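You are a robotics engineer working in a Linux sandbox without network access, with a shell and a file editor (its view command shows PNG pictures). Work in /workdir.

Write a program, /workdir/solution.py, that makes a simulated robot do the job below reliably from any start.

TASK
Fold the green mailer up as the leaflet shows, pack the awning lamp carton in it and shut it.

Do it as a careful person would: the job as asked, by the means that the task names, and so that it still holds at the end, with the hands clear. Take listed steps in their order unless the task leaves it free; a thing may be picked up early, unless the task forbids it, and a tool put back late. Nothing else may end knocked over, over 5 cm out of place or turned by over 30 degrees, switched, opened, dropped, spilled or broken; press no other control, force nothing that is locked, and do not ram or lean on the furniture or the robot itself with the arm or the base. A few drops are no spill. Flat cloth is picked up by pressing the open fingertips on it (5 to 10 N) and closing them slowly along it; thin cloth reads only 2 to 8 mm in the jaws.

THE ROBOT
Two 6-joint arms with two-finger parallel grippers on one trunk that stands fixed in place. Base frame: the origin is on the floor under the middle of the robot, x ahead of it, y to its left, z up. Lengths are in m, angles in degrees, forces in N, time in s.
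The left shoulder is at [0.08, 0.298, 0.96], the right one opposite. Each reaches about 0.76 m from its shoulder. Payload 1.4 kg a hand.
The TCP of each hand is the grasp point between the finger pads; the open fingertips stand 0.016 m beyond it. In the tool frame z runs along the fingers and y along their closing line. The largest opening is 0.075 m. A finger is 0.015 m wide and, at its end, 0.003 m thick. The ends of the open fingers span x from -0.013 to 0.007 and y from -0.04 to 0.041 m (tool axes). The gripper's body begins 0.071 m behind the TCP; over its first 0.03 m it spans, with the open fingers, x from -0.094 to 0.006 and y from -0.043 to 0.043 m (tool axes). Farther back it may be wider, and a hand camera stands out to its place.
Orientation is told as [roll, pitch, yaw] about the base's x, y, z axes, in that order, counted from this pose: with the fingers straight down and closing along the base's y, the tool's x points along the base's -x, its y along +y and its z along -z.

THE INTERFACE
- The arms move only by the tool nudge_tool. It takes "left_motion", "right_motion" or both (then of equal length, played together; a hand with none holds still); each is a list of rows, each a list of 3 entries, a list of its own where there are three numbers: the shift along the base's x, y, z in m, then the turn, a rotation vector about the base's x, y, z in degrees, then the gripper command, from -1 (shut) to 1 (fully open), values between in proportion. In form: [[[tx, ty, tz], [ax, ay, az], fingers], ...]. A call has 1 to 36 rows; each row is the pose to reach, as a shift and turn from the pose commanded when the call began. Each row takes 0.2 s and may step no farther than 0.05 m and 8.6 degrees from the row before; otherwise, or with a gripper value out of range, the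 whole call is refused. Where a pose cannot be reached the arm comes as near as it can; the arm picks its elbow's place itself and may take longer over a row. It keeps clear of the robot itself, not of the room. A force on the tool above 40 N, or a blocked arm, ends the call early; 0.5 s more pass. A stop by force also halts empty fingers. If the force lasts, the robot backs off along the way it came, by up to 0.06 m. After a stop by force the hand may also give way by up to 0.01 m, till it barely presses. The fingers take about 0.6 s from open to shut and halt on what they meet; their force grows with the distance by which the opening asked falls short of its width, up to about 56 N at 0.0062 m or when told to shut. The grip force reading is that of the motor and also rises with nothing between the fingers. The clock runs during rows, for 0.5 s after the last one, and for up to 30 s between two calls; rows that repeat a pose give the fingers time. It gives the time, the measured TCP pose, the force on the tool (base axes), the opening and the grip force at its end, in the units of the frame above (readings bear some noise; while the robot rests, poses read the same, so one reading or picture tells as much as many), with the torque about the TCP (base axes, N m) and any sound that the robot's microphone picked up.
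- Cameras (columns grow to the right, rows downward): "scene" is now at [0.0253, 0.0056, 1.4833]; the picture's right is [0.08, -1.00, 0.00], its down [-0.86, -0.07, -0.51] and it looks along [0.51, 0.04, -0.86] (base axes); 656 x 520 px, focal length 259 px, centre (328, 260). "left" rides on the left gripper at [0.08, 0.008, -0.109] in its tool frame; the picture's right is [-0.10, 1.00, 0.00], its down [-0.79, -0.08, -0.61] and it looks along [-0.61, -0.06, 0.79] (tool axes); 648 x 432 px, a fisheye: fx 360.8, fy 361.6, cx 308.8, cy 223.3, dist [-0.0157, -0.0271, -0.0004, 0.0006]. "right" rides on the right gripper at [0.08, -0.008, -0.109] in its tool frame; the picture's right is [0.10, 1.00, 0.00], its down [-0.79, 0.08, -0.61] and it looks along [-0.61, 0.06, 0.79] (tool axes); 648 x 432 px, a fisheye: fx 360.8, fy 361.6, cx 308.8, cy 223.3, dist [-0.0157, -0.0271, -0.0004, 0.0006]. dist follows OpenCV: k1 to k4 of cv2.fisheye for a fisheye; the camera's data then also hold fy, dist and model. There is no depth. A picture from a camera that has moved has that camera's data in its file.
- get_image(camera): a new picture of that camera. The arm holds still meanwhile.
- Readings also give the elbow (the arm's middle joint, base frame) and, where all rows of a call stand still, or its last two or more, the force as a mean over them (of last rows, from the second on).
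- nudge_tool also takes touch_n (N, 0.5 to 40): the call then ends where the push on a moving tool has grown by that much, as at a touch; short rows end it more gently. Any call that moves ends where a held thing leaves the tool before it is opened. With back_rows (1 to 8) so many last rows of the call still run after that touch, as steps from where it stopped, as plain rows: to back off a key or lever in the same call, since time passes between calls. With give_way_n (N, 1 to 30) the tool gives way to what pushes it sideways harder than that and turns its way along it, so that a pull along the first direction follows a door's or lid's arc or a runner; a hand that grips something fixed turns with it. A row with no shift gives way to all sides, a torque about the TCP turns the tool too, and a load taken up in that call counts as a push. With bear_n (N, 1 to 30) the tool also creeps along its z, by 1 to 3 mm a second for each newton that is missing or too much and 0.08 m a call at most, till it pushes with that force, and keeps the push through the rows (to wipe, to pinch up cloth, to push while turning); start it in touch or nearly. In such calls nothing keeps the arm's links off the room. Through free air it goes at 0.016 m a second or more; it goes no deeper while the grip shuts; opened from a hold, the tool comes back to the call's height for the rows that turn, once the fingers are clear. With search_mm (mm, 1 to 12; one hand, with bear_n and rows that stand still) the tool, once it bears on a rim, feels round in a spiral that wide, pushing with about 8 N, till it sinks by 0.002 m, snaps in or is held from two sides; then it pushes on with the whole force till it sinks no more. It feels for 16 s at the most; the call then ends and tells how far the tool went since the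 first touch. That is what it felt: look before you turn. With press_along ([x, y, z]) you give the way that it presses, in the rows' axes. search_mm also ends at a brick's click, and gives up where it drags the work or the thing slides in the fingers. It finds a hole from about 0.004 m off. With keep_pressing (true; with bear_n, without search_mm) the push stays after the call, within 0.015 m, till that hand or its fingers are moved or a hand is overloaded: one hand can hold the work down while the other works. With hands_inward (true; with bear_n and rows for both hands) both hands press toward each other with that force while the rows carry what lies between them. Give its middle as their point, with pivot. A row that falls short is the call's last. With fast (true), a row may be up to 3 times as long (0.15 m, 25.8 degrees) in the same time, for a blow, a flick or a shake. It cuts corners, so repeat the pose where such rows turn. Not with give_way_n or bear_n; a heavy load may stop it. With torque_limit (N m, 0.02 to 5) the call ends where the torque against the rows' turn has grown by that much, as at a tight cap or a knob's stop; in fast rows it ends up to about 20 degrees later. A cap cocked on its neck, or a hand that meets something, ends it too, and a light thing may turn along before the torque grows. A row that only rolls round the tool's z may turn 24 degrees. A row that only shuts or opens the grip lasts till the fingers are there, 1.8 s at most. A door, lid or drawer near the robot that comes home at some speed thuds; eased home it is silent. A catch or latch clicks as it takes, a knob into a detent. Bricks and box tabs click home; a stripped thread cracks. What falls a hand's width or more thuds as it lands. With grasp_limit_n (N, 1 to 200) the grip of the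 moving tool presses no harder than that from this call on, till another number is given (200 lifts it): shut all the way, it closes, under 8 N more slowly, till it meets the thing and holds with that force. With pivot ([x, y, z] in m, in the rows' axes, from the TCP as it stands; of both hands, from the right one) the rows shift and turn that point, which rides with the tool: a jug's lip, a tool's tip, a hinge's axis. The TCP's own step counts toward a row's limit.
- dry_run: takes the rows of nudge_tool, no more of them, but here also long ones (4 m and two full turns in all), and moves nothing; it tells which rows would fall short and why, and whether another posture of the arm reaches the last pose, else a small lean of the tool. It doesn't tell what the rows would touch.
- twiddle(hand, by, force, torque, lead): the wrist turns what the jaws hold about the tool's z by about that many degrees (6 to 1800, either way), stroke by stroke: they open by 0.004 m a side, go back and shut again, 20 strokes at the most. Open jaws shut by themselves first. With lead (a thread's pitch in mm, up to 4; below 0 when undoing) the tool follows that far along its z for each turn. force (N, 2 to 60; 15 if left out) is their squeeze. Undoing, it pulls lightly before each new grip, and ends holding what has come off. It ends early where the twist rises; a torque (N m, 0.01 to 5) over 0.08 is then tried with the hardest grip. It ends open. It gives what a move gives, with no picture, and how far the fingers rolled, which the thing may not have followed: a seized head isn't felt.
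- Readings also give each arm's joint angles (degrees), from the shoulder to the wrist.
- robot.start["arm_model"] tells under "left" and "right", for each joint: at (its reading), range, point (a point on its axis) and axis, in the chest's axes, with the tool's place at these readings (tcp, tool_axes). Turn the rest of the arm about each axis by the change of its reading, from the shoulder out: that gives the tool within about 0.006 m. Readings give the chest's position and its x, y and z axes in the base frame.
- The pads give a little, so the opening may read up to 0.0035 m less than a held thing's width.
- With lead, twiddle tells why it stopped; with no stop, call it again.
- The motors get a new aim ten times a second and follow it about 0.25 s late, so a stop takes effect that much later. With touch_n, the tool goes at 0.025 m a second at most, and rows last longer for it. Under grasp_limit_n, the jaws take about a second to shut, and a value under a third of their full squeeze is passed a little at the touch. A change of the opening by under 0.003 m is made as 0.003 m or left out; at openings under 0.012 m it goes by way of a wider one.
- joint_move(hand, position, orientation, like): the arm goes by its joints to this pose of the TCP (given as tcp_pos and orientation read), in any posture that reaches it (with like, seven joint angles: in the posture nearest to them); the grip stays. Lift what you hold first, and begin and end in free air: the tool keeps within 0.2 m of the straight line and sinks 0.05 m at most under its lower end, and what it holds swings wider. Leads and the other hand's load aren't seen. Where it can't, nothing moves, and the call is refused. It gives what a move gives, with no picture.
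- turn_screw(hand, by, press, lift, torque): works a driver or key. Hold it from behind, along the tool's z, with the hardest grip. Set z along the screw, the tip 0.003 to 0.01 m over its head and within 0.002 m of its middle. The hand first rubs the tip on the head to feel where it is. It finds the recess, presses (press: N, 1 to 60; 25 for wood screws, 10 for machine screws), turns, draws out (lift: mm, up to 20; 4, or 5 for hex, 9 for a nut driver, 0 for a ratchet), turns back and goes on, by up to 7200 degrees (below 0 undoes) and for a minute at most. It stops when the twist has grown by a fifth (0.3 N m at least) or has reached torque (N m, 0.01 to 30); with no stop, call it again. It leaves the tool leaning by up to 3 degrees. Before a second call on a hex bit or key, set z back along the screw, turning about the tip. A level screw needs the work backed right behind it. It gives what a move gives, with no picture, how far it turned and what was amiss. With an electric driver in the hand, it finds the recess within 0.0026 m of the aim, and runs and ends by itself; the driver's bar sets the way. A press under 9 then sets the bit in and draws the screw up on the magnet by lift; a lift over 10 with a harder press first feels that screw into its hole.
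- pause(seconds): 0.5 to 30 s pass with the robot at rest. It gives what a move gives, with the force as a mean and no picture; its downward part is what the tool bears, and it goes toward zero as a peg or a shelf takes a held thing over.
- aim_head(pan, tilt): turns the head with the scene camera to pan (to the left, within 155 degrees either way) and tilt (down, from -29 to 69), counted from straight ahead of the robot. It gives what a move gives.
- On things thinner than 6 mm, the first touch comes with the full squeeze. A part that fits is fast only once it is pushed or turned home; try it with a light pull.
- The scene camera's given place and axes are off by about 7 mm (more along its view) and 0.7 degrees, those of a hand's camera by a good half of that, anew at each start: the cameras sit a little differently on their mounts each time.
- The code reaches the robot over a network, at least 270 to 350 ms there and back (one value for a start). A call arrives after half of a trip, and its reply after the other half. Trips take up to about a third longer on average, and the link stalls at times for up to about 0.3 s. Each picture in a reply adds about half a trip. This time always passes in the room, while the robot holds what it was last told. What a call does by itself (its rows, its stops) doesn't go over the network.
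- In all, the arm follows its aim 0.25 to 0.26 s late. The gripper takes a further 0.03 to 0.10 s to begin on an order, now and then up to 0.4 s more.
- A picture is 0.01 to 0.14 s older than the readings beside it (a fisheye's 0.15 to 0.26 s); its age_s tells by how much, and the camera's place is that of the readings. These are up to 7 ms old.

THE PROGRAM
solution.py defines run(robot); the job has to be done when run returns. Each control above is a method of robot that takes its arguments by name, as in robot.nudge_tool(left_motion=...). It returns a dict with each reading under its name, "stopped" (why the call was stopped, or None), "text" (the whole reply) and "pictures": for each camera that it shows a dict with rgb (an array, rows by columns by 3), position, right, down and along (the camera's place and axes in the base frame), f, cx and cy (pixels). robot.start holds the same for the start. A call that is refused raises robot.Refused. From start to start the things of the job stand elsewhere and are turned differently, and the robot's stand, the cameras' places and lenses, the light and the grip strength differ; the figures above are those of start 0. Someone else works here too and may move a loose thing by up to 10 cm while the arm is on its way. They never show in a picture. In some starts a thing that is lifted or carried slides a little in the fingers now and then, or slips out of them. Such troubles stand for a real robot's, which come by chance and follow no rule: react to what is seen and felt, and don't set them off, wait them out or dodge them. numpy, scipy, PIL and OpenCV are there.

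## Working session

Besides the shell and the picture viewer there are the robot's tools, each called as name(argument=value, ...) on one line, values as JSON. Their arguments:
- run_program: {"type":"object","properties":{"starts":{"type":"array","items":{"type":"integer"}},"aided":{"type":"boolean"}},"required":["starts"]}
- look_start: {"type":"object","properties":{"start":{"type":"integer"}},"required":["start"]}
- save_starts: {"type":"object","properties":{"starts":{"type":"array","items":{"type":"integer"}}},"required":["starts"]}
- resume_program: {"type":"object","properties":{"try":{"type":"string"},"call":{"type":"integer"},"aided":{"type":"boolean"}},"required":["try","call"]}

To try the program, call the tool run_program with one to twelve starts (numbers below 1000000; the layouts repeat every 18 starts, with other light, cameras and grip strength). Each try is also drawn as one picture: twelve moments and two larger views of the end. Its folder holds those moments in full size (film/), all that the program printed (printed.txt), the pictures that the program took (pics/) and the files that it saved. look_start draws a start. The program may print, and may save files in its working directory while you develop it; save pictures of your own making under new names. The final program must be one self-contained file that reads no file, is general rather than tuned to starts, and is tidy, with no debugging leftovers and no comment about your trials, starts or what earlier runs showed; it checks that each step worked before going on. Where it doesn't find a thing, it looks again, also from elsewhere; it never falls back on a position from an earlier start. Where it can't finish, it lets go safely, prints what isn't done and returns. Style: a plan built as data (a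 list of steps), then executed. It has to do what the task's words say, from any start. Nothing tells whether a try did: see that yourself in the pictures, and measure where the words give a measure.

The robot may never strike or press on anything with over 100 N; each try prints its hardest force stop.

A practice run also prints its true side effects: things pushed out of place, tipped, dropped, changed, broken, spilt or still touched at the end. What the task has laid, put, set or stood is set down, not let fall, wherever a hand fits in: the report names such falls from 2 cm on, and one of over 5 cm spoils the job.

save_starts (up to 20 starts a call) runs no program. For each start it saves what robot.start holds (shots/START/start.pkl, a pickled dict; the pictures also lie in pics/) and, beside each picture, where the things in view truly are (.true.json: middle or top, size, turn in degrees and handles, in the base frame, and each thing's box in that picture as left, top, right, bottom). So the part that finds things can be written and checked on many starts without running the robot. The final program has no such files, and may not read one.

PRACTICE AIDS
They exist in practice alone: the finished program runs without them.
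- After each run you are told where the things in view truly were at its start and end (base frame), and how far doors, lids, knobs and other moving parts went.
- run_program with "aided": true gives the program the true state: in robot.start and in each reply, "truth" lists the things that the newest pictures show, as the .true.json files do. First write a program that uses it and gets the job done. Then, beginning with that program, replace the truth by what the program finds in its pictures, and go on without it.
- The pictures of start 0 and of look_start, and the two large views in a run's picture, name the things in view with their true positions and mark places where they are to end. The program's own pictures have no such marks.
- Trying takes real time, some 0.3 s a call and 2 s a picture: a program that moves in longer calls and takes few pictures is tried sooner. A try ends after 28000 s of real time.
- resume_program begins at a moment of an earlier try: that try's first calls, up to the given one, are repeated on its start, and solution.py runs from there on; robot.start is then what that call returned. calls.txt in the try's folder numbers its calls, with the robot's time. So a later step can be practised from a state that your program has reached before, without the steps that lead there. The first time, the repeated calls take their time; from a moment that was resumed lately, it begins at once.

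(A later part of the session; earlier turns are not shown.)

```bash
cd /workdir; cat exp/job.py sim/run.py sim/world.py; cat tools/bx.sh tools/build.sh
```

```text
import pickle
np.set_printoptions(precision=4, suppress=True, linewidth=170)
_out=open('log.txt','w')
def print(*a): _out.write(' '.join(map(str,a))+'\n'); _out.flush()
SIM=globals().get('SIM')
GRID=[vec(0,0,0,a,b,c)*np.pi/180 for a in sorted(np.arange(-7.5,7.6,1.5),key=abs) for b in sorted(np.arange(-7.5,7.6,1.5),key=abs) for c in (0,-4,4)]
SHORT={'front wall':'front','back wall':'back','lid':'lid','tuck flap':'flap'}
for _s in SIDES:
    SHORT.update({_s+' front ear':_s+' front ear',_s+' back ear':_s+' back ear',_s+' outer wall':_s+' outer',_s+' wall top':_s+' top',_s+' inner wall':_s+' inner',_s+' lid wing':_s+' wing'})
ABBR={n:''.join(w[0] for w in n.split()).upper() if ' ' in n else n for n in PANELS}
class Job(Rig):
    def __init__(self,robot):
        super().__init__(robot); self.angles={}; self.calls=0; self.log=[]; self.states={}; self.seen=set(); self.t0=time.time(); self.memo={}
        self.truth(robot.start); self.box=self.true_box; self.angle=dict(self.angles)
        if not (SIM and SIM.P.get('blind')) and 'STATE' not in globals():
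            for s,a in self.arms.items(): a.mount=fit_mount(View(robot.start['pictures'][s]),s,0.075)[0]
        if 'STATE' in globals():
            st=pickle.loads(STATE)
            for s in SIDES: self.arms[s].__dict__.update(st.pop(s))
            self.__dict__.update(st)
    def truth(self,r):
        for t in r.get('truth') or []:
            n=t['name'][13:]
            if t['name']=='green mailer': self.true_box=pose(rz(np.radians(t['yaw'])),[t['centre'][0],t['centre'][1],0.74]); self.tilt=(t['tilt'],round(t['centre'][2]*1e3-741.5))
            elif n in SHORT: self.angles[SHORT[n]]=t['now']
            elif 'carton' in t['name']: self.carton=t
    def state(self): return pickle.dumps({**{s:vars(self.arms[s]) for s in SIDES},**{k:getattr(self,k) for k in ('calls','seen','box','angle','angles','true_box','memo')}})
    def note(self,r):
        super().note(r); self.truth(r); self.calls+=1; self.states[self.calls]=self.state()
        extra=[l for l in r['text'].split('\n') if l.strip() and not l.startswith(('left_','right_','chest','head','time_s','stops so far','left joints','right joints'))]
        if extra and not r.get('pictures'): print('   TEXT',self.calls,' '.join(extra)[:230])
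        self.log.append(dict(call=self.calls,want={s:a.want for s,a in self.arms.items()},offset={s:a.offset for s,a in self.arms.items()},r=r,box=self.true_box,angles=dict(self.angles)))
    def go(self,arm,*ways,**kw):
        for w in ways:
            q,room=solve(arm.side,self.box@w.T)
            if room<0 and not SIM: print('   NO ROOM',arm.side,np.degrees(q).round()); break
        return self.move({arm:[w.carried(self.box) for w in ways]},**kw)
    def now(self,arm): return arm.wanted().carried(inverse(self.box))
    def tips(self,arm):
        T=inverse(self.true_box)@(SIM.body(arm.side+'T') if SIM else arm.measured())
        return apply(T,vec(0,0,TIP))
    def show(self,tag,**kw):
        B=self.true_box
        print(f"[{self.calls}] {tag} t={self.reply['time_s']:.0f} box {B[0,3]*1e3:.0f},{B[1,3]*1e3:.0f},{np.degrees(np.arctan2(B[1,0],B[0,0])):.0f}"+(f' tilt{self.tilt}' if self.tilt[0] or abs(self.tilt[1])>1 else ''),
              ' '.join(f"{s[0]}{(self.tips(a)*1e3).round().astype(int).tolist()}w{a.opening*1e3:.0f}".replace(' ','') for s,a in self.arms.items() if self.tips(a)[2]<0.2),
              ' '.join(f'{ABBR[k]}={v:.0f}' for k,v in self.angles.items() if abs(v)>2.5))
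        if SIM and SIM.P.get('film'): SIM.film.append((tag,SIM.shot(**{**SIM.P.get('view',{}),**kw})))
    def look(self,arm):
        s=arm.side
        if SIM and SIM.P.get('blind'):
            self.note(self.robot.pause(seconds=0.2)); self.box=self.true_box; self.angle=dict(self.angles); e=SIM.P.get('err',0)
            arm.offset=solve(s,pose(p=SIM.rng.normal(0,e,3))@SIM.body(s+'T'))[0]-arm.joints; return
        r=self.robot.get_image(camera=s); self.note(r); V=View(r['pictures'][s]); self.box=self.true_box; self.angle=dict(self.angles)
        first=s not in self.seen; self.seen.add(s); q=arm.joints; M=arm.mount; dq0=arm.offset; C0=inverse(arm.measured()@M)@self.box; x0=np.zeros(6)
        if first:
            k=best_overlap(V,[nudged(x)@C0 for x in GRID],fold(self.angle))
            F=Fit([(V,lambda x:nudged(x)@C0)],lambda x:self.angle,[0.015]*3+[0.07]*3,GRID[k],reaches=(24,16,10,6))
            x0=solve(s,self.box@inverse(nudged(F.x)@C0)@inverse(M))[0]-q-dq0
        F=Fit([(V,lambda x:inverse(forward(s,q+dq0+x)@M)@self.box)],lambda x:self.angle,np.radians([1,1,1,2,2,2])*(3 if first else 0.6),x0,reaches=(20,12,6,3))
        before=arm.measured()
        if F.count>30: arm.offset=dq0+F.x
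        print('   look',s,F.count,round(F.rms,2),np.degrees(arm.offset).round(1),'moved',(self.box[:3,:3].T@(arm.measured()-before)[:3,3]*1000).round(1))
        self.states[self.calls]=self.state()
    def refresh(self): self.box=self.true_box; self.angle=dict(self.angles)
def run(robot):
    job=Job(robot)
    try: main(job)
    except Exception:
        import traceback; print(traceback.format_exc())
    if not SIM: pickle.dump(dict(log=job.log,states=job.states),open('log.pkl','wb')); print('real',round(time.time()-job.t0))
    return job
"""usage: run.py prog.py start [k=v ...]"""
import sys,time,os
sys.path[:0]=['/workdir/sim','/workdir/tools']
from world import *
from mont import montage
def trial(prog,start,out=None,extra={},**par):
    W=World(start,**par); out=out or f'/tmp/sim{start}'; os.makedirs(out,exist_ok=True); src=open(prog).read(); os.chdir(out)
    G={'SIM':W,**extra}; exec(compile(src,prog,'exec'),G); W.job=G['run'](W); return W,G
if __name__=='__main__':
    par={k:eval(v) for k,v in (a.split('=',1) for a in sys.argv[3:])}; t=time.time(); par.setdefault('film',1); par.setdefault('blind',1); keep=par.pop('keep',20)
    W,G=trial(os.path.abspath(sys.argv[1]),int(sys.argv[2]),**par)
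    print(open('log.txt').read()); print('sim',round(W.d.time),'real',round(time.time()-t),{k:round(v,2) for k,v in W.P.items() if k in('k','mu_f','mu_c','sett')})
    if W.film: montage([f for _,f in W.film][-keep:],'/workdir/out/film.png',cols=4,labels=[l for l,_ in W.film][-keep:])
"""Stand-in for the robot and the mailer, for developing motions."""
import pickle,json,os,copy,mujoco
from scipy.spatial import ConvexHull
for f in ['kin','cam','model','body']: exec(open(f'/workdir/src/{f}.py').read())
KP=vec(75,75,75,13,13,10); BAND=np.radians([0.4,0.88,0.95,1.05,0.95,1.0])
LONG={'front':'front wall','back':'back wall','lid':'lid','flap':'tuck flap'}
for s in SIDES: LONG.update({s+' front ear':s+' front ear',s+' back ear':s+' back ear',s+' outer':s+' outer wall',s+' top':s+' wall top',s+' inner':s+' inner wall',s+' wing':s+' lid wing'})
LENGTH={'front':.21,'back':.21,'lid':.193,'flap':.185,'ear':.058,'outer':.133,'top':.127,'inner':.127,'wing':.12}
def S(a): return ' '.join(f'{x:.6g}' for x in np.ravel(a))
def slab(rows): return np.array([(x,y,z) for z,x0,x1,y0,y1 in rows for x in (x0,x1) for y in (y0,y1)])
def boxv(c,h): return np.array(c)+np.array([(a,b,d) for a in(-1,1) for b in(-1,1) for d in(-1,1)])*h
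def cyl(a,b,r,n=10):
    a,b=vec(*a),vec(*b); R=aim(b-a,(0.3,0.9,0.2)); ring=np.array([R@vec(np.cos(t),np.sin(t),0)*r for t in np.arange(n)*2*np.pi/n]); return np.vstack([a+ring,b+ring])
FINGER=[slab([(0.016,-.0076,.006,0,.0025),(-.0111,-.026,.006,0,.0073)]),slab([(-.0111,-.026,.006,.0002,.0073),(-.033,-.045,.006,.0008,.016)]),slab([(-.033,-.045,.006,.0008,.016),(-.055,-.075,.006,.001,.025),(-.07,-.094,.006,.001,.027)])]
def layout(i):
    T={}
    for c in ['scene','left','right']:
        for t in json.load(open(f'/workdir/shots/{i%18}/pics/000_{c}.true.json'))['things']: T[t['name']]=t
    return T
class World:
    class Refused(Exception): pass
    def __init__(self,start,aided=True,seed=None,place=None,angles={},**par):
        rng=self.rng=np.random.default_rng(start if seed is None else seed); self.aided=aided
        P=self.P=dict(k=rng.uniform(.8,1.4),mu_f=rng.uniform(.7,1.0),mu_c=rng.uniform(.45,.6),mu_t=.5,neg=-130,limit=130,sett=rng.uniform(.58,.66),offs=1.0,imp=10,noslip=0,click=12,mass=0.48); P.update(par)
        self.start0=pickle.load(open(f'/workdir/shots/{start%18}/start.pkl','rb')); L=layout(start)
        m=L['green mailer']; x,y,yaw=place or (*m['centre'][:2],m['yaw']); self.meshes=[]; self.look={}
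        def geom(name,V,colour,attr): self.meshes.append(f'<mesh name="{name}" vertex="{S(V)}"/>'); self.look[name]=(V,colour); return f'<geom name="{name}" type="mesh" mesh="{name}" {attr}/>'
        def panel(n):
            parent,pt,ax,outline=PANELS[n]; o=np.array(outline); V=np.array([(*p,z) for p in o for z in (0,CARD)])
            area=abs(np.sum(o[:,0]*np.roll(o[:,1],-1)-o[:,1]*np.roll(o[:,0],-1)))/2
            j=f'<joint name="{n}" pos="{S((*pt,CARD/2))}" axis="{S((*ax,0))}" range="{P["neg"]} {P["limit"]}" armature="2e-5" solreflimit="0.005 1" solimpfriction="0.99 0.99 0.001"/>' if parent else '<freejoint name="floor"/>'
            at='' if parent else f'pos="{x} {y} 0.7401" euler="0 0 {yaw}"'
            return f'<body name="{n}" {at}>'+j+geom(n,V,(62,128,78),f'mass="{area*P["mass"]}" friction="{P["mu_c"]}" contype="1" conaffinity="1"')+''.join(panel(c) for c in PANELS if PANELS[c][0]==n)+'</body>'
        def arm(s):
            bit=2 if s=='left' else 4; A=f'contype="{bit}" conaffinity="{7-bit}" mass="0.001" priority="1" friction="0.5"'; dark=(38,38,40); k=[0]
            def g(V,a=A,c=dark): k[0]+=1; return geom(f'{s}{k[0]}',V,c,a)
            def J(i,pos,ax,mass): return f'<body name="{s}L{i}" pos="{S(pos)}" gravcomp="1"><inertial pos="0 0 0" mass="{mass}" diaginertia="1e-3 1e-3 1e-3"/><joint name="{s}J{i}" axis="{ax}" armature="{0.05 if i<3 else 0.01}" damping="{KP[i]*0.09}" frictionloss="{KP[i]*BAND[i]}" solimpfriction="0.999 0.999 0.001" solreffriction="0.005 1"/>'
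            F=''.join(f'<body name="{s}F{i}" gravcomp="1"><inertial pos="0 0 0" mass="0.05" diaginertia="2e-5 2e-5 2e-5"/><joint name="{s}F{i}" type="slide" axis="0 {sg} 0" range="-0.002 0.0375" armature="0.3" damping="30"/>'+''.join(g(V*(1,sg,1),A.replace('"0.5"',f'"{P["mu_f"]} 0.003" condim="4"')) for V in FINGER)+'</body>' for i,sg in enumerate((1,-1)))
            hand=g(boxv((-.044,0,-.08),(.05,.043,.01)))+g(cyl((-.044,0,-.09),(-.044,0,-.195),.03))+g(boxv((-.083,0,-.101),(.014,.012,.011)))+g(boxv((.035,0,-.119),(.05,.006,.005)))+g(boxv((.092,-.008*MIRROR[s],-.121),(.011,.011,.011)))
            return (J(0,arm_base(s),'0 0 1',1)+J(1,(.02,0,0),'0 1 0',1)+g(cyl((0,0,0),(0,0,.264),.04),'contype="0" conaffinity="0"',(230,225,220))+J(2,(0,0,.264),'0 1 0',.8)+g(cyl((0,0,0),(.22,0,.05),.035),A,(230,225,220))
                +J(3,(.245,0,.06),'0 1 0',.5)+g(cyl((0,-.035,0),(0,.035,0),.03))+g(cyl((.04,0,-.074),(.092,0,-.074),.029))+J(4,(0,0,-.074),'-1 0 0',.3)+J(5,(0,0,0),'0 0 -1',.3)
                +f'<body name="{s}T" pos="{S(DOWN@WRIST_TO_TCP)}" quat="0 0 1 0" gravcomp="1"><inertial pos="-0.04 0 -0.1" mass="0.3" diaginertia="5e-4 5e-4 5e-4"/>'+hand+F+'</body>'*7)
        def loose(n,t,half,mass,col): return f'<body name="{n}" pos="{t["centre"][0]} {t["centre"][1]} {0.7435+half[2]}" euler="0 0 {t["yaw"]}"><freejoint name="{n}"/>'+geom(n,boxv((0,0,0),half),col,f'mass="{mass}" friction="0.5"')+'</body>'
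        things=loose('carton',L['awning lamp carton'],(.065,.026,.016),.08,(225,200,60))
        if 'drill bit' in L: things+=loose('bit',L['drill bit'],(.052,.003,.003),.02,(90,70,40))
        self.look['table']=(boxv((.5,.05,.72),(.42,.7,.02)),(205,168,120)); self.look['platform']=(boxv((-.05,0,.825),(.195,.42,.027)),(50,50,52))
        bodies=panel('floor')+arm('left')+arm('right')
        xml=f'''<mujoco><option timestep="0.002" cone="elliptic" impratio="{P['imp']}" integrator="implicitfast" noslip_iterations="{P['noslip']}"><flag multiccd="enable"/></option>
<default><geom solref="0.005 1" solimp="0.95 0.99 0.001"/></default><asset>{''.join(self.meshes)}</asset><worldbody><geom name="table" type="plane" size="2 2 0.1" pos="0 0 0.74" friction="{P['mu_t']}"/>{bodies}{things}</worldbody>
<contact>{''.join(f'<exclude body1="{s} outer" body2="{s} inner"/>' for s in SIDES)}</contact>
<equality>{''.join(f'<joint joint1="{s}F0" joint2="{s}F1" solref="0.005 1" solimp="0.99 0.999 0.001"/>' for s in SIDES)}</equality>
<actuator>{''.join(f'<position joint="{s}J{i}" kp="{KP[i]}"/>' for s in SIDES for i in range(6))}{''.join(f'<position joint="{s}F{i}" kp="18000" forcelimited="true" forcerange="-56 56"/>' for s in SIDES for i in range(2))}</actuator></mujoco>'''
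        m=self.m=mujoco.MjModel.from_xml_string(xml); d=self.d=mujoco.MjData(m)
        self.names=[n for n in PANELS if n!='floor']; self.jid=np.array([m.joint(n).id for n in self.names]); self.qa=m.jnt_qposadr[self.jid]; da=m.jnt_dofadr[self.jid]
        self.K=np.array([LENGTH[n.split()[-1]] for n in self.names])*P['k']; m.jnt_stiffness[self.jid]=self.K; m.dof_damping[da]=self.K*0.03; m.dof_frictionloss[da]=self.K*np.radians(P.get('band',2.5))
        self.set=np.zeros(len(self.names)); self.latched={s:False for s in SIDES}
        for n,a in angles.items(): i=self.names.index(n); d.qpos[self.qa[i]]=self.set[i]=np.radians(a)
        self.aq={s:m.joint(s+'J0').qposadr[0] for s in SIDES}; self.cmd={}; self.aim={}; self.goal={}; self.grip={}; self.limit={}; self.gpos={}; self.dq={}; self.wob={}; self.mount={}; self.camerr={}
        for k,s in enumerate(SIDES):
            self.dq[s]=np.radians(rng.normal(0,1,6)*[1,.7,.9,1.8,2.5,3])*P['offs']; self.wob[s]=rng.normal(0,1,(6,6))*np.radians(.25)*P['offs']
            self.cmd[s]=read_pose(self.start0,s); q=self.q0=solve(s,self.cmd[s])[0]; self.aim[s]=q.copy(); self.goal[s]=q.copy(); d.qpos[self.aq[s]:self.aq[s]+6]=q+self.off(s,q); d.qpos[self.aq[s]+6:self.aq[s]+8]=.0375
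            self.grip[s]=self.gpos[s]=.075; self.limit[s]=56
            self.mount[s]=inverse(self.cmd[s])@View(self.start0['pictures'][s]).T; self.camerr[s]=pose(turn(rng.normal(0,.004,3)*P['offs']),rng.normal(0,.002,3)*P['offs'])
        self.camerr['scene']=pose(turn(rng.normal(0,.007,3)*P['offs']),rng.normal(0,.004,3)*P['offs']); self.head=list(self.start0['head pan, tilt']); self.sceneT=View(self.start0['pictures']['scene']).T
        self.events=[]; self.film=[]; self.rays={}; self.calls=0; self.hard=0; self.touched=set(); self.sound=[]; self.ontick=None; self.peak=np.zeros(len(self.names))
        self.planes={}
        for n,(V,c) in self.look.items(): e=np.unique(ConvexHull(V).equations.round(6),axis=0); self.planes[n]=(e,V.mean(0),np.linalg.norm(V-V.mean(0),axis=1).max(),vec(*c))
        self.wait(0.3); self.d.time=0; self.origin={n:self.body(n) for n in ('carton','bit') if n in self.look}
        self.start=self.reply(None); self.start['pictures']={c:self.picture(c) for c in ('scene','left','right')}
    def off(self,s,q): return self.dq[s]+self.wob[s]@np.sin(q)
    def body(self,n): b=self.d.body(n); return pose(b.xmat.reshape(3,3),b.xpos)
    def q(self,s): t=self.d.qpos[self.aq[s]:self.aq[s]+6]; return t-self.off(s,t-self.dq[s])
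    def opening(self,s): return float(self.d.qpos[self.aq[s]+6:self.aq[s]+8].sum())
    def angles(self): return dict(zip(self.names,np.degrees(self.d.qpos[self.qa])))
    def tick(self):
        m,d=self.m,self.d; th=d.qpos[self.qa]; y=np.radians(15); c=self.P['sett']; self.peak=np.maximum(self.peak,th)
        self.set=np.where(th>y,np.maximum(self.set,c*(th-y)),np.where(th<-y,np.minimum(self.set,c*(th+y)),self.set))
        back=np.radians(18); self.set=np.where(self.set>0,np.minimum(self.set,np.maximum(th+back,0)),np.maximum(self.set,np.minimum(th-back,0)))
        m.qpos_spring[self.qa]=self.set
        for k,s in enumerate(SIDES):
            ii=[self.names.index(f'{s} {n}') for n in ('outer','top','inner')]; a=np.degrees(th[ii])
            if not self.latched[s] and abs(a[0]-90)<self.P['click'] and abs(a.sum()-270)<self.P['click']*.7: self.latched[s]=True; m.jnt_stiffness[self.jid[ii]]=8; self.sound.append('click'); self.note(s+' click')
            if self.latched[s]: m.qpos_spring[self.qa[ii]]=np.pi/2
            self.aim[s]+=(self.goal[s]-self.aim[s])*0.13; d.ctrl[6*k:6*k+6]=self.aim[s]+self.off(s,self.aim[s])
            lim=self.limit[s]; w=self.opening(s); want=self.grip[s]-(0.0062 if self.grip[s]<1e-4 else 0); rate=0.02*(0.125 if lim>=56 or want>self.gpos[s] else 0.075 if lim>=8 else 0.025)
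            self.gpos[s]=max(self.gpos[s]+np.clip(want-self.gpos[s],-rate,rate),w-0.0065); d.ctrl[12+2*k:14+2*k]=self.gpos[s]/2; m.actuator_forcerange[12+2*k:14+2*k]=(-min(lim,56),56)
        mujoco.mj_step(m,d,10)
        if self.ontick: self.ontick(self)
    def wait(self,t):
        for _ in range(int(round(t/0.02))): self.tick()
    def note(self,t): self.events.append(f'{self.d.time:.0f}s call {self.calls}: {t}')
    def wrench(self,s): q=self.q(s); J=jacobian(s,q); return -np.linalg.solve(J@J.T+1e-5*np.eye(6),J@(KP*(self.aim[s]-q)))
    def load(self,s):
        mujoco.mj_rnePostConstraint(self.m,self.d); b=self.m.body(s+'L0').id; return float(np.linalg.norm(self.d.cfrc_ext[b:b+9,3:].sum(0)))
    def contacts(self):
        out={}; f=np.zeros(6)
        for i,c in enumerate(self.d.contact):
            a,b=sorted((self.m.geom(c.geom1).name,self.m.geom(c.geom2).name)); mujoco.mj_contactForce(self.m,self.d,i,f)
            if f[0]>0.02: out[a,b]=out.get((a,b),0)+f[0]
        return out
    def reply(self,stopped,text=''):
        r=dict(stopped=stopped,text=text+' '.join(self.sound),time_s=round(self.d.time,1)); self.sound=[]; r['head pan, tilt']=list(self.head)
        for k,s in enumerate(SIDES):
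            q=self.q(s); T=forward(s,q); W=self.wrench(s); g=MIRROR[s]; a=np.degrees(q)
            r.update({s+'_tcp_pos':T[:3,3].round(4).tolist(),s+'_orientation':Rotation.from_matrix(T[:3,:3]@DOWN).as_euler('xyz',degrees=True).round(1).tolist(),s+'_wrist_force':W[:3].round(1).tolist(),s+'_moment':W[3:].round(2).tolist(),
                s+'_opening':round(max(0,self.opening(s)),4),s+'_gripper_force':round(max(0,-self.d.actuator_force[12+2*k]),1),s+'_joint angles':np.round([g*a[0],a[1],0,a[2]+90,a[3]+90,g*a[4]+90,g*a[5]],1).tolist()})
        if self.aided:
            def thing(n,T,h): return dict(name=n,centre=apply(T,(0,0,h)).tolist(),yaw=np.degrees(np.arctan2(T[1,0],T[0,0])),tilt=round(np.degrees(np.arccos(min(1,T[2,2])))))
            r['truth']=[thing('green mailer',self.body('floor'),CARD/2),thing('awning lamp carton',self.body('carton'),0)]+[dict(name='green mailer '+LONG[n],now=round(a,1)) for n,a in self.angles().items()]
        r['pictures']={}; return r
    def shortfall(self,P,G):
        Q={}
        for s in SIDES:
            Q[s],room=solve(s,P[s])
            if room<-0.003: return Q,f'{s}: out of reach {np.degrees(Q[s]).round()}'
        B={s:balls(s,Q[s],G[s]) for s in SIDES}
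        for s in SIDES:
            if body_clearance(s,B[s])<0: return Q,f"{s}: the arm would meet the robot's body"
        return Q,('the arm would meet the other arm' if arm_clearance(B['left'],B['right'])<-0.005 else None)
    def nudge_tool(self,left_motion=None,right_motion=None,grasp_limit_n=None):
        M={s:r for s,r in zip(SIDES,(left_motion,right_motion)) if r}; n=len(next(iter(M.values()))); self.calls+=1
        assert 1<=n<=36 and all(len(r)==n for r in M.values())
        C=dict(self.cmd); rows={s:[pose(turn(np.radians(a))@C[s][:3,:3],C[s][:3,3]+t) for t,a,g in r] for s,r in M.items()}
        for s in M:
            for A,B in zip([C[s]]+rows[s],rows[s]):
                dd,a=gap(A,B)
                if dd>0.0501 or a>np.radians(8.61): raise self.Refused('row too long')
            if any(abs(g)>1 for _,_,g in M[s]): raise self.Refused('gripper value')
            if grasp_limit_n: self.limit[s]=grasp_limit_n
        self.wait(0.18); stopped=None; text=''
        for i in range(n):
            P={s:rows[s][i] if s in M else C[s] for s in SIDES}; only=all(gap(P[s],self.cmd[s])[0]<1e-6 and gap(P[s],self.cmd[s])[1]<1e-5 for s in M); changed=False
            for s in M: g=(M[s][i][2]+1)*0.0375; changed|=abs(g-self.grip[s])>1e-4; self.grip[s]=g
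            Q,why=self.shortfall(P,{s:self.opening(s) for s in SIDES})
            if why:
                if not text: text=f'out of reach, approached as far as the arm can: row {i+1} ({why}) '; self.note(text)
                Q={s:np.clip(Q[s],JOINT_LOW,JOINT_HIGH) if 'reach' in why and s in Q else self.goal[s] for s in SIDES}
            A=dict(self.goal); self.cmd=P; steps=max(10,int(max(np.abs(Q[s]-A[s]).max() for s in M)/0.025))
            for k in range(steps+(80 if only and changed else 0)):
                if k>=steps and all(abs(self.d.qvel[self.m.joint(s+'F0').dofadr[0]])<0.003 for s in M): break
                for s in M: self.goal[s]=A[s]+(Q[s]-A[s])*min(1,(k+1)/steps)
                self.tick()
                if k%5==4:
                    for s in M:
                        F=self.load(s); lag=gap(forward(s,self.aim[s]),forward(s,self.q(s)))[0]; slow=np.abs(self.d.qvel[self.m.joint(s+'J0').dofadr[0]:][:6]).max()<0.2; self.hard=max(self.hard,F)
                        if F>38 or (slow and lag>0.078): stopped=f'stopped in row {i+1} ({s} hand): force {F:.0f} N, lag {lag:.3f}'
                    if stopped: break
            if stopped:
                self.note(stopped)
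                for s in SIDES: self.goal[s]=self.q(s); self.cmd[s]=forward(s,self.goal[s])
                break
        self.wait(0.5); r=self.reply(stopped,text+(stopped or '')); self.wait(0.18); return r
    def pause(self,seconds): self.calls+=1; self.wait(seconds+0.35); return self.reply(None)
    def aim_head(self,pan,tilt):
        self.calls+=1; H=lambda p,t: pose(rz(np.radians(p))@ry(np.radians(t)),(0,0,1.51)); self.sceneT=H(pan,tilt)@inverse(H(*self.head))@self.sceneT; self.head=[pan,tilt]; self.wait(1); return self.reply(None)
    def get_image(self,camera): self.calls+=1; self.wait(0.25); r=self.reply(None); r['pictures']={camera:self.picture(camera)}; self.wait(0.25); return r
    def picture(self,c):
        p=dict(self.start0['pictures'][c]); T=self.sceneT if c=='scene' else forward(c,self.q(c))@self.mount[c]; p.update(position=T[:3,3],right=T[:3,0],down=T[:3,1],along=T[:3,2])
        if c not in self.rays: h,w=p['rgb'].shape[:2]; self.rays[c]=View(p).rays(np.dstack(np.meshgrid(np.arange(w),np.arange(h)))).astype(np.float32)
        if self.P.get('blind'): p['rgb']=p['rgb']*0; return p
        p['rgb']=self.render((T if c=='scene' else self.body(c+'T')@self.mount[c])@self.camerr[c],self.rays[c],hide=(c+'10',c+'11') if c!='scene' else ()); return p
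    def render(self,T,rays,hide=()):
        h,w=rays.shape[:2]; D=rays.reshape(-1,3); depth=np.full(len(D),9,np.float32); img=np.full((len(D),3),150,np.float32); sun=unit((-.3,.35,1))
        coarse=rays[4::8,4::8]; cell=(np.minimum(np.arange(h)//8,coarse.shape[0]-1)[:,None]*coarse.shape[1]+np.minimum(np.arange(w)//8,coarse.shape[1]-1)).ravel(); coarse=coarse.reshape(-1,3)
        def cast(d,n,b):
            a=d@n.T; t=b/np.where(np.abs(a)<1e-9,1e-9,a); enter=np.where(a<0,t,-9); k=enter.argmax(1); t0=enter[np.arange(len(k)),k]; return t0,k,(t0<np.where(a>=0,t,9).min(1))&(t0>0.004)
        for name,(e,c,r,col) in self.planes.items():
            if name in hide: continue
            B=np.eye(4) if name in('table','platform') else self.body(self.m.body(self.m.geom(name).bodyid[0]).name); C=inverse(B)@T
            n=(e[:,:3]@C[:3,:3]).astype(np.float32); b=(-e[:,3]-e[:,:3]@C[:3,3]).astype(np.float32); far=np.linalg.norm(c-C[:3,3])+r
            fat=b+np.float32(far*0.03); idx=np.flatnonzero((cast(coarse,n,fat)[2]|(fat.min()>-0.005))[cell])
            if not len(idx): continue
            t,k,hit=cast(D[idx],n,b); hit&=t<depth[idx]; N=e[:,:3]@B[:3,:3].T
            depth[idx[hit]]=t[hit]; img[idx[hit]]=(col*(0.55+0.45*np.maximum(N@sun,0)+0.1*N[:,0]**2)[:,None])[k[hit]]
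        return np.clip(cv2.GaussianBlur(img.reshape(h,w,3),(0,0),0.7),0,255).astype(np.uint8)
    def shot(self,eye=(-.35,-.45,.4),size=(330,250),f=420,at=(0,0.03,0.05)):
        B=self.body('floor'); B=pose(rz(np.arctan2(B[1,0],B[0,0])),(B[0,3],B[1,3],.74)); e=apply(B,eye); R=aim(apply(B,at)-e,(0,0,-1))@rz(-np.pi/2)
        X,Y=np.meshgrid(np.arange(size[0])-size[0]/2,np.arange(size[1])-size[1]/2); rays=np.dstack([X/f,Y/f,np.ones_like(X)]); rays/=np.linalg.norm(rays,axis=2,keepdims=True)
        return self.render(pose(R,e),rays.astype(np.float32),hide=('platform','left12','left13','right12','right13'))
#!/bin/bash
# usage: bx.sh out.py files...
o=$1; shift; cd /workdir; cat src/kin.py src/cam.py src/model.py src/body.py src/fit.py src/mount.py src/motion.py exp/job.py "$@" > $o
#!/bin/bash
cd /workdir; cat "$@" > solution.py; python3 -c "import ast;ast.parse(open('solution.py').read())"
```

```bash
cd /workdir; cat src/kin.py src/body.py src/cam.py src/fit.py src/mount.py
```

```text
import time

import cv2
import numpy as np
from scipy import ndimage
from scipy.optimize import least_squares
from scipy.spatial.transform import Rotation

SIDES = ("left", "right")
MIRROR = {"left": -1.0, "right": 1.0}
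DOWN = np.diag([-1.0, 1.0, -1.0])
WRIST_TO_TCP = np.array([0.044, 0.0, 0.1663])
UPPER_ARM, FOREARM, FOREARM_BEND, WRIST_LINK = 0.264, np.hypot(0.245, 0.06), np.arctan2(0.06, 0.245), 0.074
JOINT_LOW = np.radians([-148, -88, -88, -178, -88, -118])
JOINT_HIGH = np.radians([148, 118, 85, -2, 88, 118])


def vec(*values):
    return np.array(values, float)


def unit(v):
    return np.asarray(v, float) / np.linalg.norm(v)


def rx(a):
    c, s = np.cos(a), np.sin(a)
    return np.array([[1, 0, 0], [0, c, -s], [0, s, c]])


def ry(a):
    c, s = np.cos(a), np.sin(a)
    return np.array([[c, 0, s], [0, 1, 0], [-s, 0, c]])


def rz(a):
    c, s = np.cos(a), np.sin(a)
    return np.array([[c, -s, 0], [s, c, 0], [0, 0, 1]])


def turn(rotvec):
    return cv2.Rodrigues(np.asarray(rotvec, float))[0]


def rotvec(R):
    return Rotation.from_matrix(R).as_rotvec()


def pose(R=np.eye(3), p=(0, 0, 0)):
    T = np.eye(4)
    T[:3, :3], T[:3, 3] = R, p
    return T


def inverse(T):
    return pose(T[:3, :3].T, -T[:3, :3].T @ T[:3, 3])


def apply(T, points):
    return np.asarray(points, float) @ T[:3, :3].T + T[:3, 3]


def blend(A, B, t):
    return pose(turn(t * rotvec(B[:3, :3] @ A[:3, :3].T)) @ A[:3, :3], (1 - t) * A[:3, 3] + t * B[:3, 3])


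def gap(A, B):
    """Distance and angle between two poses."""
    return np.linalg.norm(A[:3, 3] - B[:3, 3]), np.linalg.norm(rotvec(B[:3, :3] @ A[:3, :3].T))


def arm_base(side):
    return vec(0.06, -0.3 * MIRROR[side], 0.96)


def chain(side, q):
    """Tool pose, and a point on and the direction of each joint's axis."""
    R0 = rz(q[0])
    R1, R2, R3 = R0 @ ry(q[1]), R0 @ ry(q[1] + q[2]), R0 @ ry(q[1] + q[2] + q[3])
    R4 = R3 @ rx(-q[4])
    R5 = R4 @ rz(-q[5]) @ DOWN
    shoulder = arm_base(side) + 0.02 * R0[:, 0]
    elbow = shoulder + UPPER_ARM * R1[:, 2]
    wrist = elbow + R2 @ vec(0.245, 0, 0.06)
    centre = wrist - WRIST_LINK * R3[:, 2]
    points = np.array([arm_base(side), shoulder, elbow, wrist, centre, centre])
    axes = np.array([R0[:, 2], R0[:, 1], R0[:, 1], R0[:, 1], -R3[:, 0], -R4[:, 2]])
    return pose(R5, centre + R5 @ WRIST_TO_TCP), points, axes


def forward(side, q):
    return chain(side, q)[0]


def jacobian(side, q):
    T, points, axes = chain(side, q)
    return np.vstack([np.cross(axes, T[:3, 3] - points).T, axes.T])


def solve(side, T):
    """Joint angles for a tool pose, and the room (rad) left to the nearest limit; below 0: out of reach."""
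    centre = T[:3, 3] - T[:3, :3] @ WRIST_TO_TCP - arm_base(side)
    yaw = np.arctan2(centre[1], centre[0])
    M = rz(-yaw) @ T[:3, :3] @ DOWN
    pitch = np.arctan2(M[0, 2], M[2, 2])
    swing = np.arcsin(np.clip(M[1, 2], -1, 1))
    roll = -np.arctan2(M[1, 0], M[1, 1])
    r = np.hypot(centre[0], centre[1]) - 0.02 + WRIST_LINK * np.sin(pitch)
    h = centre[2] + WRIST_LINK * np.cos(pitch)
    c = (r * r + h * h - UPPER_ARM ** 2 - FOREARM ** 2) / (2 * UPPER_ARM * FOREARM)
    bend = np.arccos(np.clip(c, -1, 1))
    shoulder = np.arctan2(r, h) - np.arctan2(FOREARM * np.sin(bend), UPPER_ARM + FOREARM * np.cos(bend))
    elbow = bend - np.pi / 2 + FOREARM_BEND
    q = vec(yaw, shoulder, elbow, pitch - shoulder - elbow, swing, roll)
    room = min((q - JOINT_LOW).min(), (JOINT_HIGH - q).min(), bend - 0.25 if c < 1 else 0.75 - c)
    return q, room


def read_pose(reply, side):
    R = Rotation.from_euler("xyz", reply[side + "_orientation"], degrees=True).as_matrix() @ DOWN
    return pose(R, reply[side + "_tcp_pos"])


def read_joints(reply, side):
    a, s = np.radians(reply[side + "_joint angles"]), MIRROR[side]
    return vec(s * a[0], a[1], a[3] - np.pi / 2, a[4] - np.pi / 2, s * (a[5] - np.pi / 2), s * a[6])


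def aim(pointing, back):
    """Tool axes: z along `pointing`, x (the camera's side) as near to `back` as can be."""
    z = unit(pointing)
    x = unit(np.asarray(back, float) - np.dot(back, z) * z)
    return np.column_stack([x, np.cross(z, x), z])


# An arm as balls: (frame, centre, radius). Frames: finger (y from the pad's face), tool, wrist link, forearm.
BALLS = [("finger", (0, 0.001, 0.012), 0.007), ("finger", (-0.002, 0.003, -0.009), 0.011),
         ("finger", (-0.034, 0.012, -0.036), 0.012), ("finger", (-0.087, 0.017, -0.062), 0.012),
         ("finger", (0, 0.016, -0.053), 0.012), ("tool", (-0.003, 0.036, -0.075), 0.012),
         ("tool", (-0.003, -0.036, -0.075), 0.012), ("tool", (-0.085, 0.036, -0.08), 0.012),
         ("tool", (-0.085, -0.036, -0.08), 0.012), ("tool", (-0.044, 0, -0.112), 0.033),
         ("tool", (-0.044, 0, -0.168), 0.036), ("tool", (-0.09, 0, -0.102), 0.016), ("tool", (0.012, 0, -0.116), 0.013),
         ("tool", (0.05, 0, -0.116), 0.013), ("tool", (0.089, 0, -0.12), 0.021), ("wrist", (0.074, 0, 0), 0.036),
         ("wrist", (0.071, 0, 0.025), 0.034), ("wrist", (0.005, 0, 0.072), 0.053), ("forearm", (-0.06, 0, -0.023), 0.035),
         ("forearm", (-0.13, 0, -0.035), 0.038), ("forearm", (-0.2, 0, -0.05), 0.04)]
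PLATFORM = vec(-0.3, -0.436, 0.784), vec(0.158, 0.436, 0.865)
BALL_FRAME = np.array([{"wrist": 1, "forearm": 2}.get(f, 0) for f, _, _ in BALLS] + [0] * 5)
BALL_CENTRE = np.array([c for _, c, _ in BALLS] + [vec(*c) * (1, -1, 1) for _, c, _ in BALLS[:5]])
BALL_RADIUS = np.array([r for _, _, r in BALLS + BALLS[:5]])
BALL_SPREAD = np.outer([0.5] * 5 + [0] * (len(BALLS) - 5) + [-0.5] * 5, vec(0, 1, 0))


def balls(side, q, opening):
    T, points, _ = chain(side, q)
    frames = np.array([T, pose(rz(q[0]) @ ry(q[1:4].sum()), points[4]), pose(rz(q[0]) @ ry(q[1:3].sum()), points[3])])
    F = frames[BALL_FRAME]
    return np.einsum("nij,nj->ni", F[:, :3, :3], BALL_CENTRE + opening * BALL_SPREAD) + F[:, :3, 3]


def body_clearance(side, centres):
    """Room between an arm's balls and the robot's platform and that arm's own foot."""
    outside = np.maximum(PLATFORM[0] - centres, centres - PLATFORM[1])
    platform = np.linalg.norm(np.maximum(outside, 0), axis=1) + np.minimum(outside.max(1), 0)
    foot = np.linalg.norm(centres[:, :2] - arm_base(side)[:2], axis=1) - 0.08 + 9 * (centres[:, 2] > 1.03)
    return (np.minimum(platform, foot) - BALL_RADIUS).min()


def arm_clearance(a, b):
    return (np.linalg.norm(a[:, None] - b, axis=2) - BALL_RADIUS[:, None] - BALL_RADIUS).min()


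class View:
    """A picture with its lens; `T` is the camera's pose as the robot reads it."""

    def __init__(self, picture):
        self.rgb = np.asarray(picture["rgb"])
        axes = np.column_stack([picture["right"], picture["down"], picture["along"]])
        self.T = pose(Rotation.from_matrix(axes).as_matrix(), picture["position"])
        self.focal = vec(picture["f"], picture.get("fy", picture["f"]))
        self.centre = vec(picture["cx"], picture["cy"])
        self.dist = np.asarray(picture["dist"]) if picture.get("model") == "fisheye" else None

    def bend(self, angle):
        a2 = angle * angle
        return angle * (1 + a2 * (self.dist[0] + a2 * (self.dist[1] + a2 * (self.dist[2] + a2 * self.dist[3]))))

    def pixels(self, points):
        """Pixels of points that are given in the camera's own frame."""
        if self.dist is None:
            return points[..., :2] / np.maximum(points[..., 2:], 1e-3) * self.focal + self.centre
        r = np.maximum(np.linalg.norm(points[..., :2], axis=-1, keepdims=True), 1e-9)
        angle = np.minimum(np.arctan2(r, points[..., 2:]), 1.45)
        return points[..., :2] / r * self.bend(angle) * self.focal + self.centre

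    def rays(self, pixels):
        """Directions, in the camera's own frame, in which pixels look."""
        xy = (np.asarray(pixels, float) - self.centre) / self.focal
        if self.dist is None:
            d = np.concatenate([xy, np.ones_like(xy[..., :1])], -1)
            return d / np.linalg.norm(d, axis=-1, keepdims=True)
        r = np.maximum(np.linalg.norm(xy, axis=-1, keepdims=True), 1e-9)
        grid = np.linspace(0, 1.45, 300)
        angle = np.interp(r, self.bend(grid), grid)
        return np.concatenate([xy / r * np.sin(angle), np.cos(angle)], -1)


def sample(image, pixels):
    shape = pixels.shape[:-1]
    flat = pixels.reshape(-1, 2).astype(np.float32)
    flat = np.pad(flat, ((0, -len(flat) % 256), (0, 0))).reshape(-1, 256, 2)
    values = cv2.remap(image, flat[..., 0], flat[..., 1], cv2.INTER_LINEAR, borderValue=0)
    return values.reshape(-1, *image.shape[2:])[:int(np.prod(shape))].reshape(*shape, *image.shape[2:])


class Colours:
    """What each pixel of a picture shows: green card, the table's wood, or anything bright enough to be background."""

    def __init__(self, rgb):
        r, g, b = cv2.split(cv2.GaussianBlur(rgb.astype(np.float32), (0, 0), 0.7))
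        over_red, over_blue = (g - r) / (g + r + 12), (g - b) / (g + b + 12)
        self.tint = g - r
        self.green = ((over_red > 0.09) & (over_blue > 0.05) & (over_blue > 0.3 * over_red) & (g > 22)).astype(np.float32)
        self.wood = ((over_red < -0.025) & (over_blue > 0.07) & (r > 70)).astype(np.float32)
        self.clear = np.maximum(self.wood, (over_red < 0.06) & (g > 100))


def silhouette(view, C, placed, names=PANELS):
    """Mask of the mailer as a camera sees it; C takes the mailer's frame to the camera's."""
    mask = np.zeros(view.rgb.shape[:2], np.uint8)
    for name in names:
        ring = apply(C @ placed[name], OUTLINES[name][2])
        if ring[:, 2].max() > 0:
            outline = np.round(np.clip(view.pixels(ring), -3000, 3000) * 8).astype(np.int32)
            cv2.fillPoly(mask, [outline], 1, shift=3)
    return mask.astype(np.float32)


def rim_points(view, C, placed, skip=()):
    """Points of the panels' rims that lie on the silhouette: (panel, point in the flat blank, outward in the picture)."""
    mask, found = silhouette(view, C, placed), []
    for name, (points, outward, _) in OUTLINES.items():
        if name in skip:
            continue
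        T = C @ placed[name]
        sight = inverse(T)[:3, 3] - points
        upper = (sight[:, 2] > 0) ^ (np.sum(sight * outward, 1) > 0)
        points = points + np.outer(np.where(upper, 0.5, -0.5), vec(0, 0, CARD))
        local = apply(T, points)
        at = view.pixels(local)
        along = view.pixels(apply(T, points + 0.001 * np.cross(outward, vec(0, 0, 1)))) - at
        normal = along[:, ::-1] * (1, -1) / (np.linalg.norm(along, axis=1, keepdims=True) + 1e-9)
        normal *= np.sign(np.sum(normal * (view.pixels(apply(T, points + 0.001 * outward)) - at), 1))[:, None]
        seen = (local[:, 2] > 0.25 * np.linalg.norm(local, axis=1)) & (np.linalg.norm(along, axis=1) > 0.1)
        seen &= np.all((at > 3) & (at < np.array(mask.shape[::-1]) - 4), 1)
        for distance in (2.5, 4.5, 7):
            seen &= sample(mask, at + distance * normal) < 0.3
        if seen.any():
            found.append((name, points[seen], normal[seen]))
    return found


def find_edges(colours, at, normal, reach):
    """How far along each normal the card really ends against the background; NaN where that is not seen."""
    steps = np.arange(-reach - 4, reach + 4.5, 1.0)
    lines = at[:, None] + steps[:, None] * normal[:, None]
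    green, clear, tint = (sample(m, lines) for m in (colours.green, colours.clear, colours.tint))
    fall = tint[:, 3:-5] - tint[:, 5:-3]
    valid = (green[:, 1:-7] > 0.5) & (clear[:, 7:-1] > 0.5) & (clear[:, 8:] > 0.5)
    padded = np.pad(fall, ((0, 0), (1, 1)), mode="edge")
    valid &= (fall >= padded[:, :-2]) & (fall >= padded[:, 2:]) & (fall > 6)
    score = np.where(valid, np.minimum(fall, 25) - np.abs(steps[4:-4]) * 12 / reach, -1e3)
    k, rows = score.argmax(1), np.arange(len(at))
    a, b, c = padded[rows, k], padded[rows, k + 1], padded[rows, k + 2]
    offset = steps[4:-4][k] + np.clip(0.5 * (a - c) / np.minimum(a - 2 * b + c, -1e-3), -0.5, 0.5)
    return np.where(valid.any(1), offset, np.nan)


class Fit:
    """Fits parameters, each of spread `sigma` about 0, so that the model's silhouette lies on the card's edges.
    `scenes` lists (view, function of the parameters giving mailer-to-camera); `shape` gives the crease angles."""

    def __init__(self, scenes, shape, sigma, start=None, reaches=(24, 12, 6, 3), skip=()):
        sigma = np.asarray(sigma, float)
        x = np.zeros(len(sigma)) if start is None else np.array(start, float)
        for view, _ in scenes:
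            view.colours = getattr(view, "colours", None) or Colours(view.rgb)
        self.count, self.rms, information = 0, np.inf, np.eye(len(x))
        for reach in reaches:
            placed = fold(shape(x))
            rims = [rim_points(view, camera(x), placed, skip) for view, camera in scenes]
            if not any(rims):
                break

            def project(y):
                moved = fold(shape(y))
                return [view.pixels(apply(camera(y), np.vstack([apply(moved[n], p) for n, p, _ in rim])))
                        for (view, camera), rim in zip(scenes, rims) if rim]

            at, normals = project(x), [np.vstack([r[2] for r in rim]) for rim in rims if rim]
            seen = [view for (view, _), rim in zip(scenes, rims) if rim]
            offset = np.concatenate([find_edges(v.colours, a, n, reach) for v, a, n in zip(seen, at, normals)])
            at, normal, good = np.vstack(at), np.vstack(normals), np.isfinite(offset)
            J = np.column_stack([np.sum((np.vstack(project(x + 1e-3 * d)) - at) * normal, 1) / 1e-3
                                 for d in np.diag(sigma)])[good]
            offset, step = offset[good], np.zeros(len(x))
            for width in np.geomspace(reach, max(0.6, reach / 8), 6):
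                weight = 1 / (1 + ((offset - J @ step) / width) ** 2) ** 2 / (4 * max(1.0, reach / 6) ** 2)
                information = J.T @ (J * weight[:, None]) + np.eye(len(x))
                step = np.linalg.solve(information, J.T @ (weight * offset) - x / sigma)
            x = x + step * sigma
            miss = np.abs(offset - J @ step)
            self.count, self.rms = int((miss < 1.5).sum()), np.sqrt(np.mean(np.minimum(miss, 1.5) ** 2)) if len(miss) else np.inf
        self.x, self.covariance = x, np.linalg.inv(information) * np.outer(sigma, sigma)


def nudged(x, pivot=(0, 0, 0)):
    """A small motion: x[:3] shifts, x[3:6] turns about the pivot."""
    R = turn(x[3:6])
    return pose(R, np.asarray(pivot) - R @ pivot + x[:3])


def best_overlap(view, cameras, placed):
    """Which of several mailer-to-camera poses puts the card on green and its surroundings on wood."""
    view.colours = getattr(view, "colours", None) or Colours(view.rgb)
    rim = rim_points(view, cameras[0], placed)
    if not rim:
        return 0
    points = np.vstack([apply(placed[n], p) for n, p, _ in rim])[::2]
    normal = np.vstack([r[2] for r in rim])[::2]
    sign = cv2.GaussianBlur(view.colours.green - view.colours.wood, (0, 0), 3)
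    at = view.pixels(np.array([apply(C, points) for C in cameras]))
    return int(np.argmax((sample(sign, at - 7 * normal) - sample(sign, at + 7 * normal)).sum(1)))


# A finger's outline as its hand's camera sees it: (x, outward from the pad's face, z) in the tool frame.
FINGER_OUTLINE = np.array([(0.006, 0.025, -0.055), (0.006, 0.0073, -0.0111), (0.006, 0.0025, 0.0159),
                           (0.006, -0.0004, 0.0147), (-0.0076, 0.0002, 0.016), (-0.043, 0.0008, -0.031)])


def nominal_mount(side):
    s = MIRROR[side]
    axes = np.column_stack([(0.0975 * s, 0.995, 0), (-0.7865, 0.077 * s, -0.613), (-0.61, 0.0595 * s, 0.79)])
    return pose(Rotation.from_matrix(axes).as_matrix(), (0.08, -0.0078 * s, -0.1096))


def finger_rim(opening, outline=FINGER_OUTLINE, counts=(10, 12, 4, 5, 20)):
    """Points on both fingers' outlines, with a neighbour farther along each and the side on which the finger lies."""
    starts = np.vstack([np.linspace(a, b, 2 * n + 1)[1::2] for a, b, n in zip(outline, outline[1:], counts)])
    ends = starts + 1e-4 * np.repeat([unit(d) for d in np.diff(outline, axis=0)], counts, axis=0)
    both = [np.vstack([(p + (0, opening / 2, 0)) * (1, s, 1) for s in (1, -1)]) for p in (starts, ends)]
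    return both[0], both[1], np.repeat([1, -1], len(starts))


def fit_mount(view, side, opening):
    """The camera's true pose on its hand, from where it sees the open fingers; also how many edge points agree."""
    light = np.log(cv2.GaussianBlur(view.rgb.astype(np.float32).max(2), (0, 0), 0.8) + 25)
    points, onward, sense = finger_rim(opening)
    sigma = vec(0.004, 0.004, 0.004, 0.007, 0.007, 0.007)

    def project(x, p=points):
        return view.pixels(apply(inverse(nominal_mount(side) @ nudged(x)), p))

    along = project(np.zeros(6), onward) - project(np.zeros(6))
    normal = along[:, ::-1] * (1, -1) * -sense[:, None] / np.linalg.norm(along, axis=1, keepdims=True)
    across = np.arange(-0.012, 0.0121, 0.0015)
    trials = [vec(a, b, c, 0, 0, 0) for a in across for b in across for c in across[::2]]
    at = np.array([project(x) for x in trials])
    x = trials[np.argmax(np.minimum(sample(light, at + 4 * normal) - sample(light, at - 4 * normal), 0.4).sum(1))]
    for reach in (8, 4, 3):
        at, steps = project(x), np.arange(-reach - 1, reach + 1.1, 0.25)
        profile = np.exp(sample(light, at[:, None] + steps[:, None] * normal[:, None]))
        rise = profile[:, 8:] - profile[:, :-8]
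        offset, good = steps[4:-4][rise.argmax(1)], rise.max(1) > 10
        J = np.column_stack([np.sum((project(x + 1e-3 * d) - at) * normal, 1) / 1e-3 for d in np.diag(sigma)])
        step = np.zeros(6)
        for width in (reach, 2, 1, 1):
            weight = good / (1 + ((offset - J @ step) / width) ** 2) ** 2
            step = np.linalg.solve(J.T @ (J * weight[:, None]) + np.eye(6), J.T @ (weight * offset) - x / sigma)
        x = x + step * sigma
    return nominal_mount(side) @ nudged(x), int(np.sum(good & (np.abs(offset - J @ step) < 1)))
```

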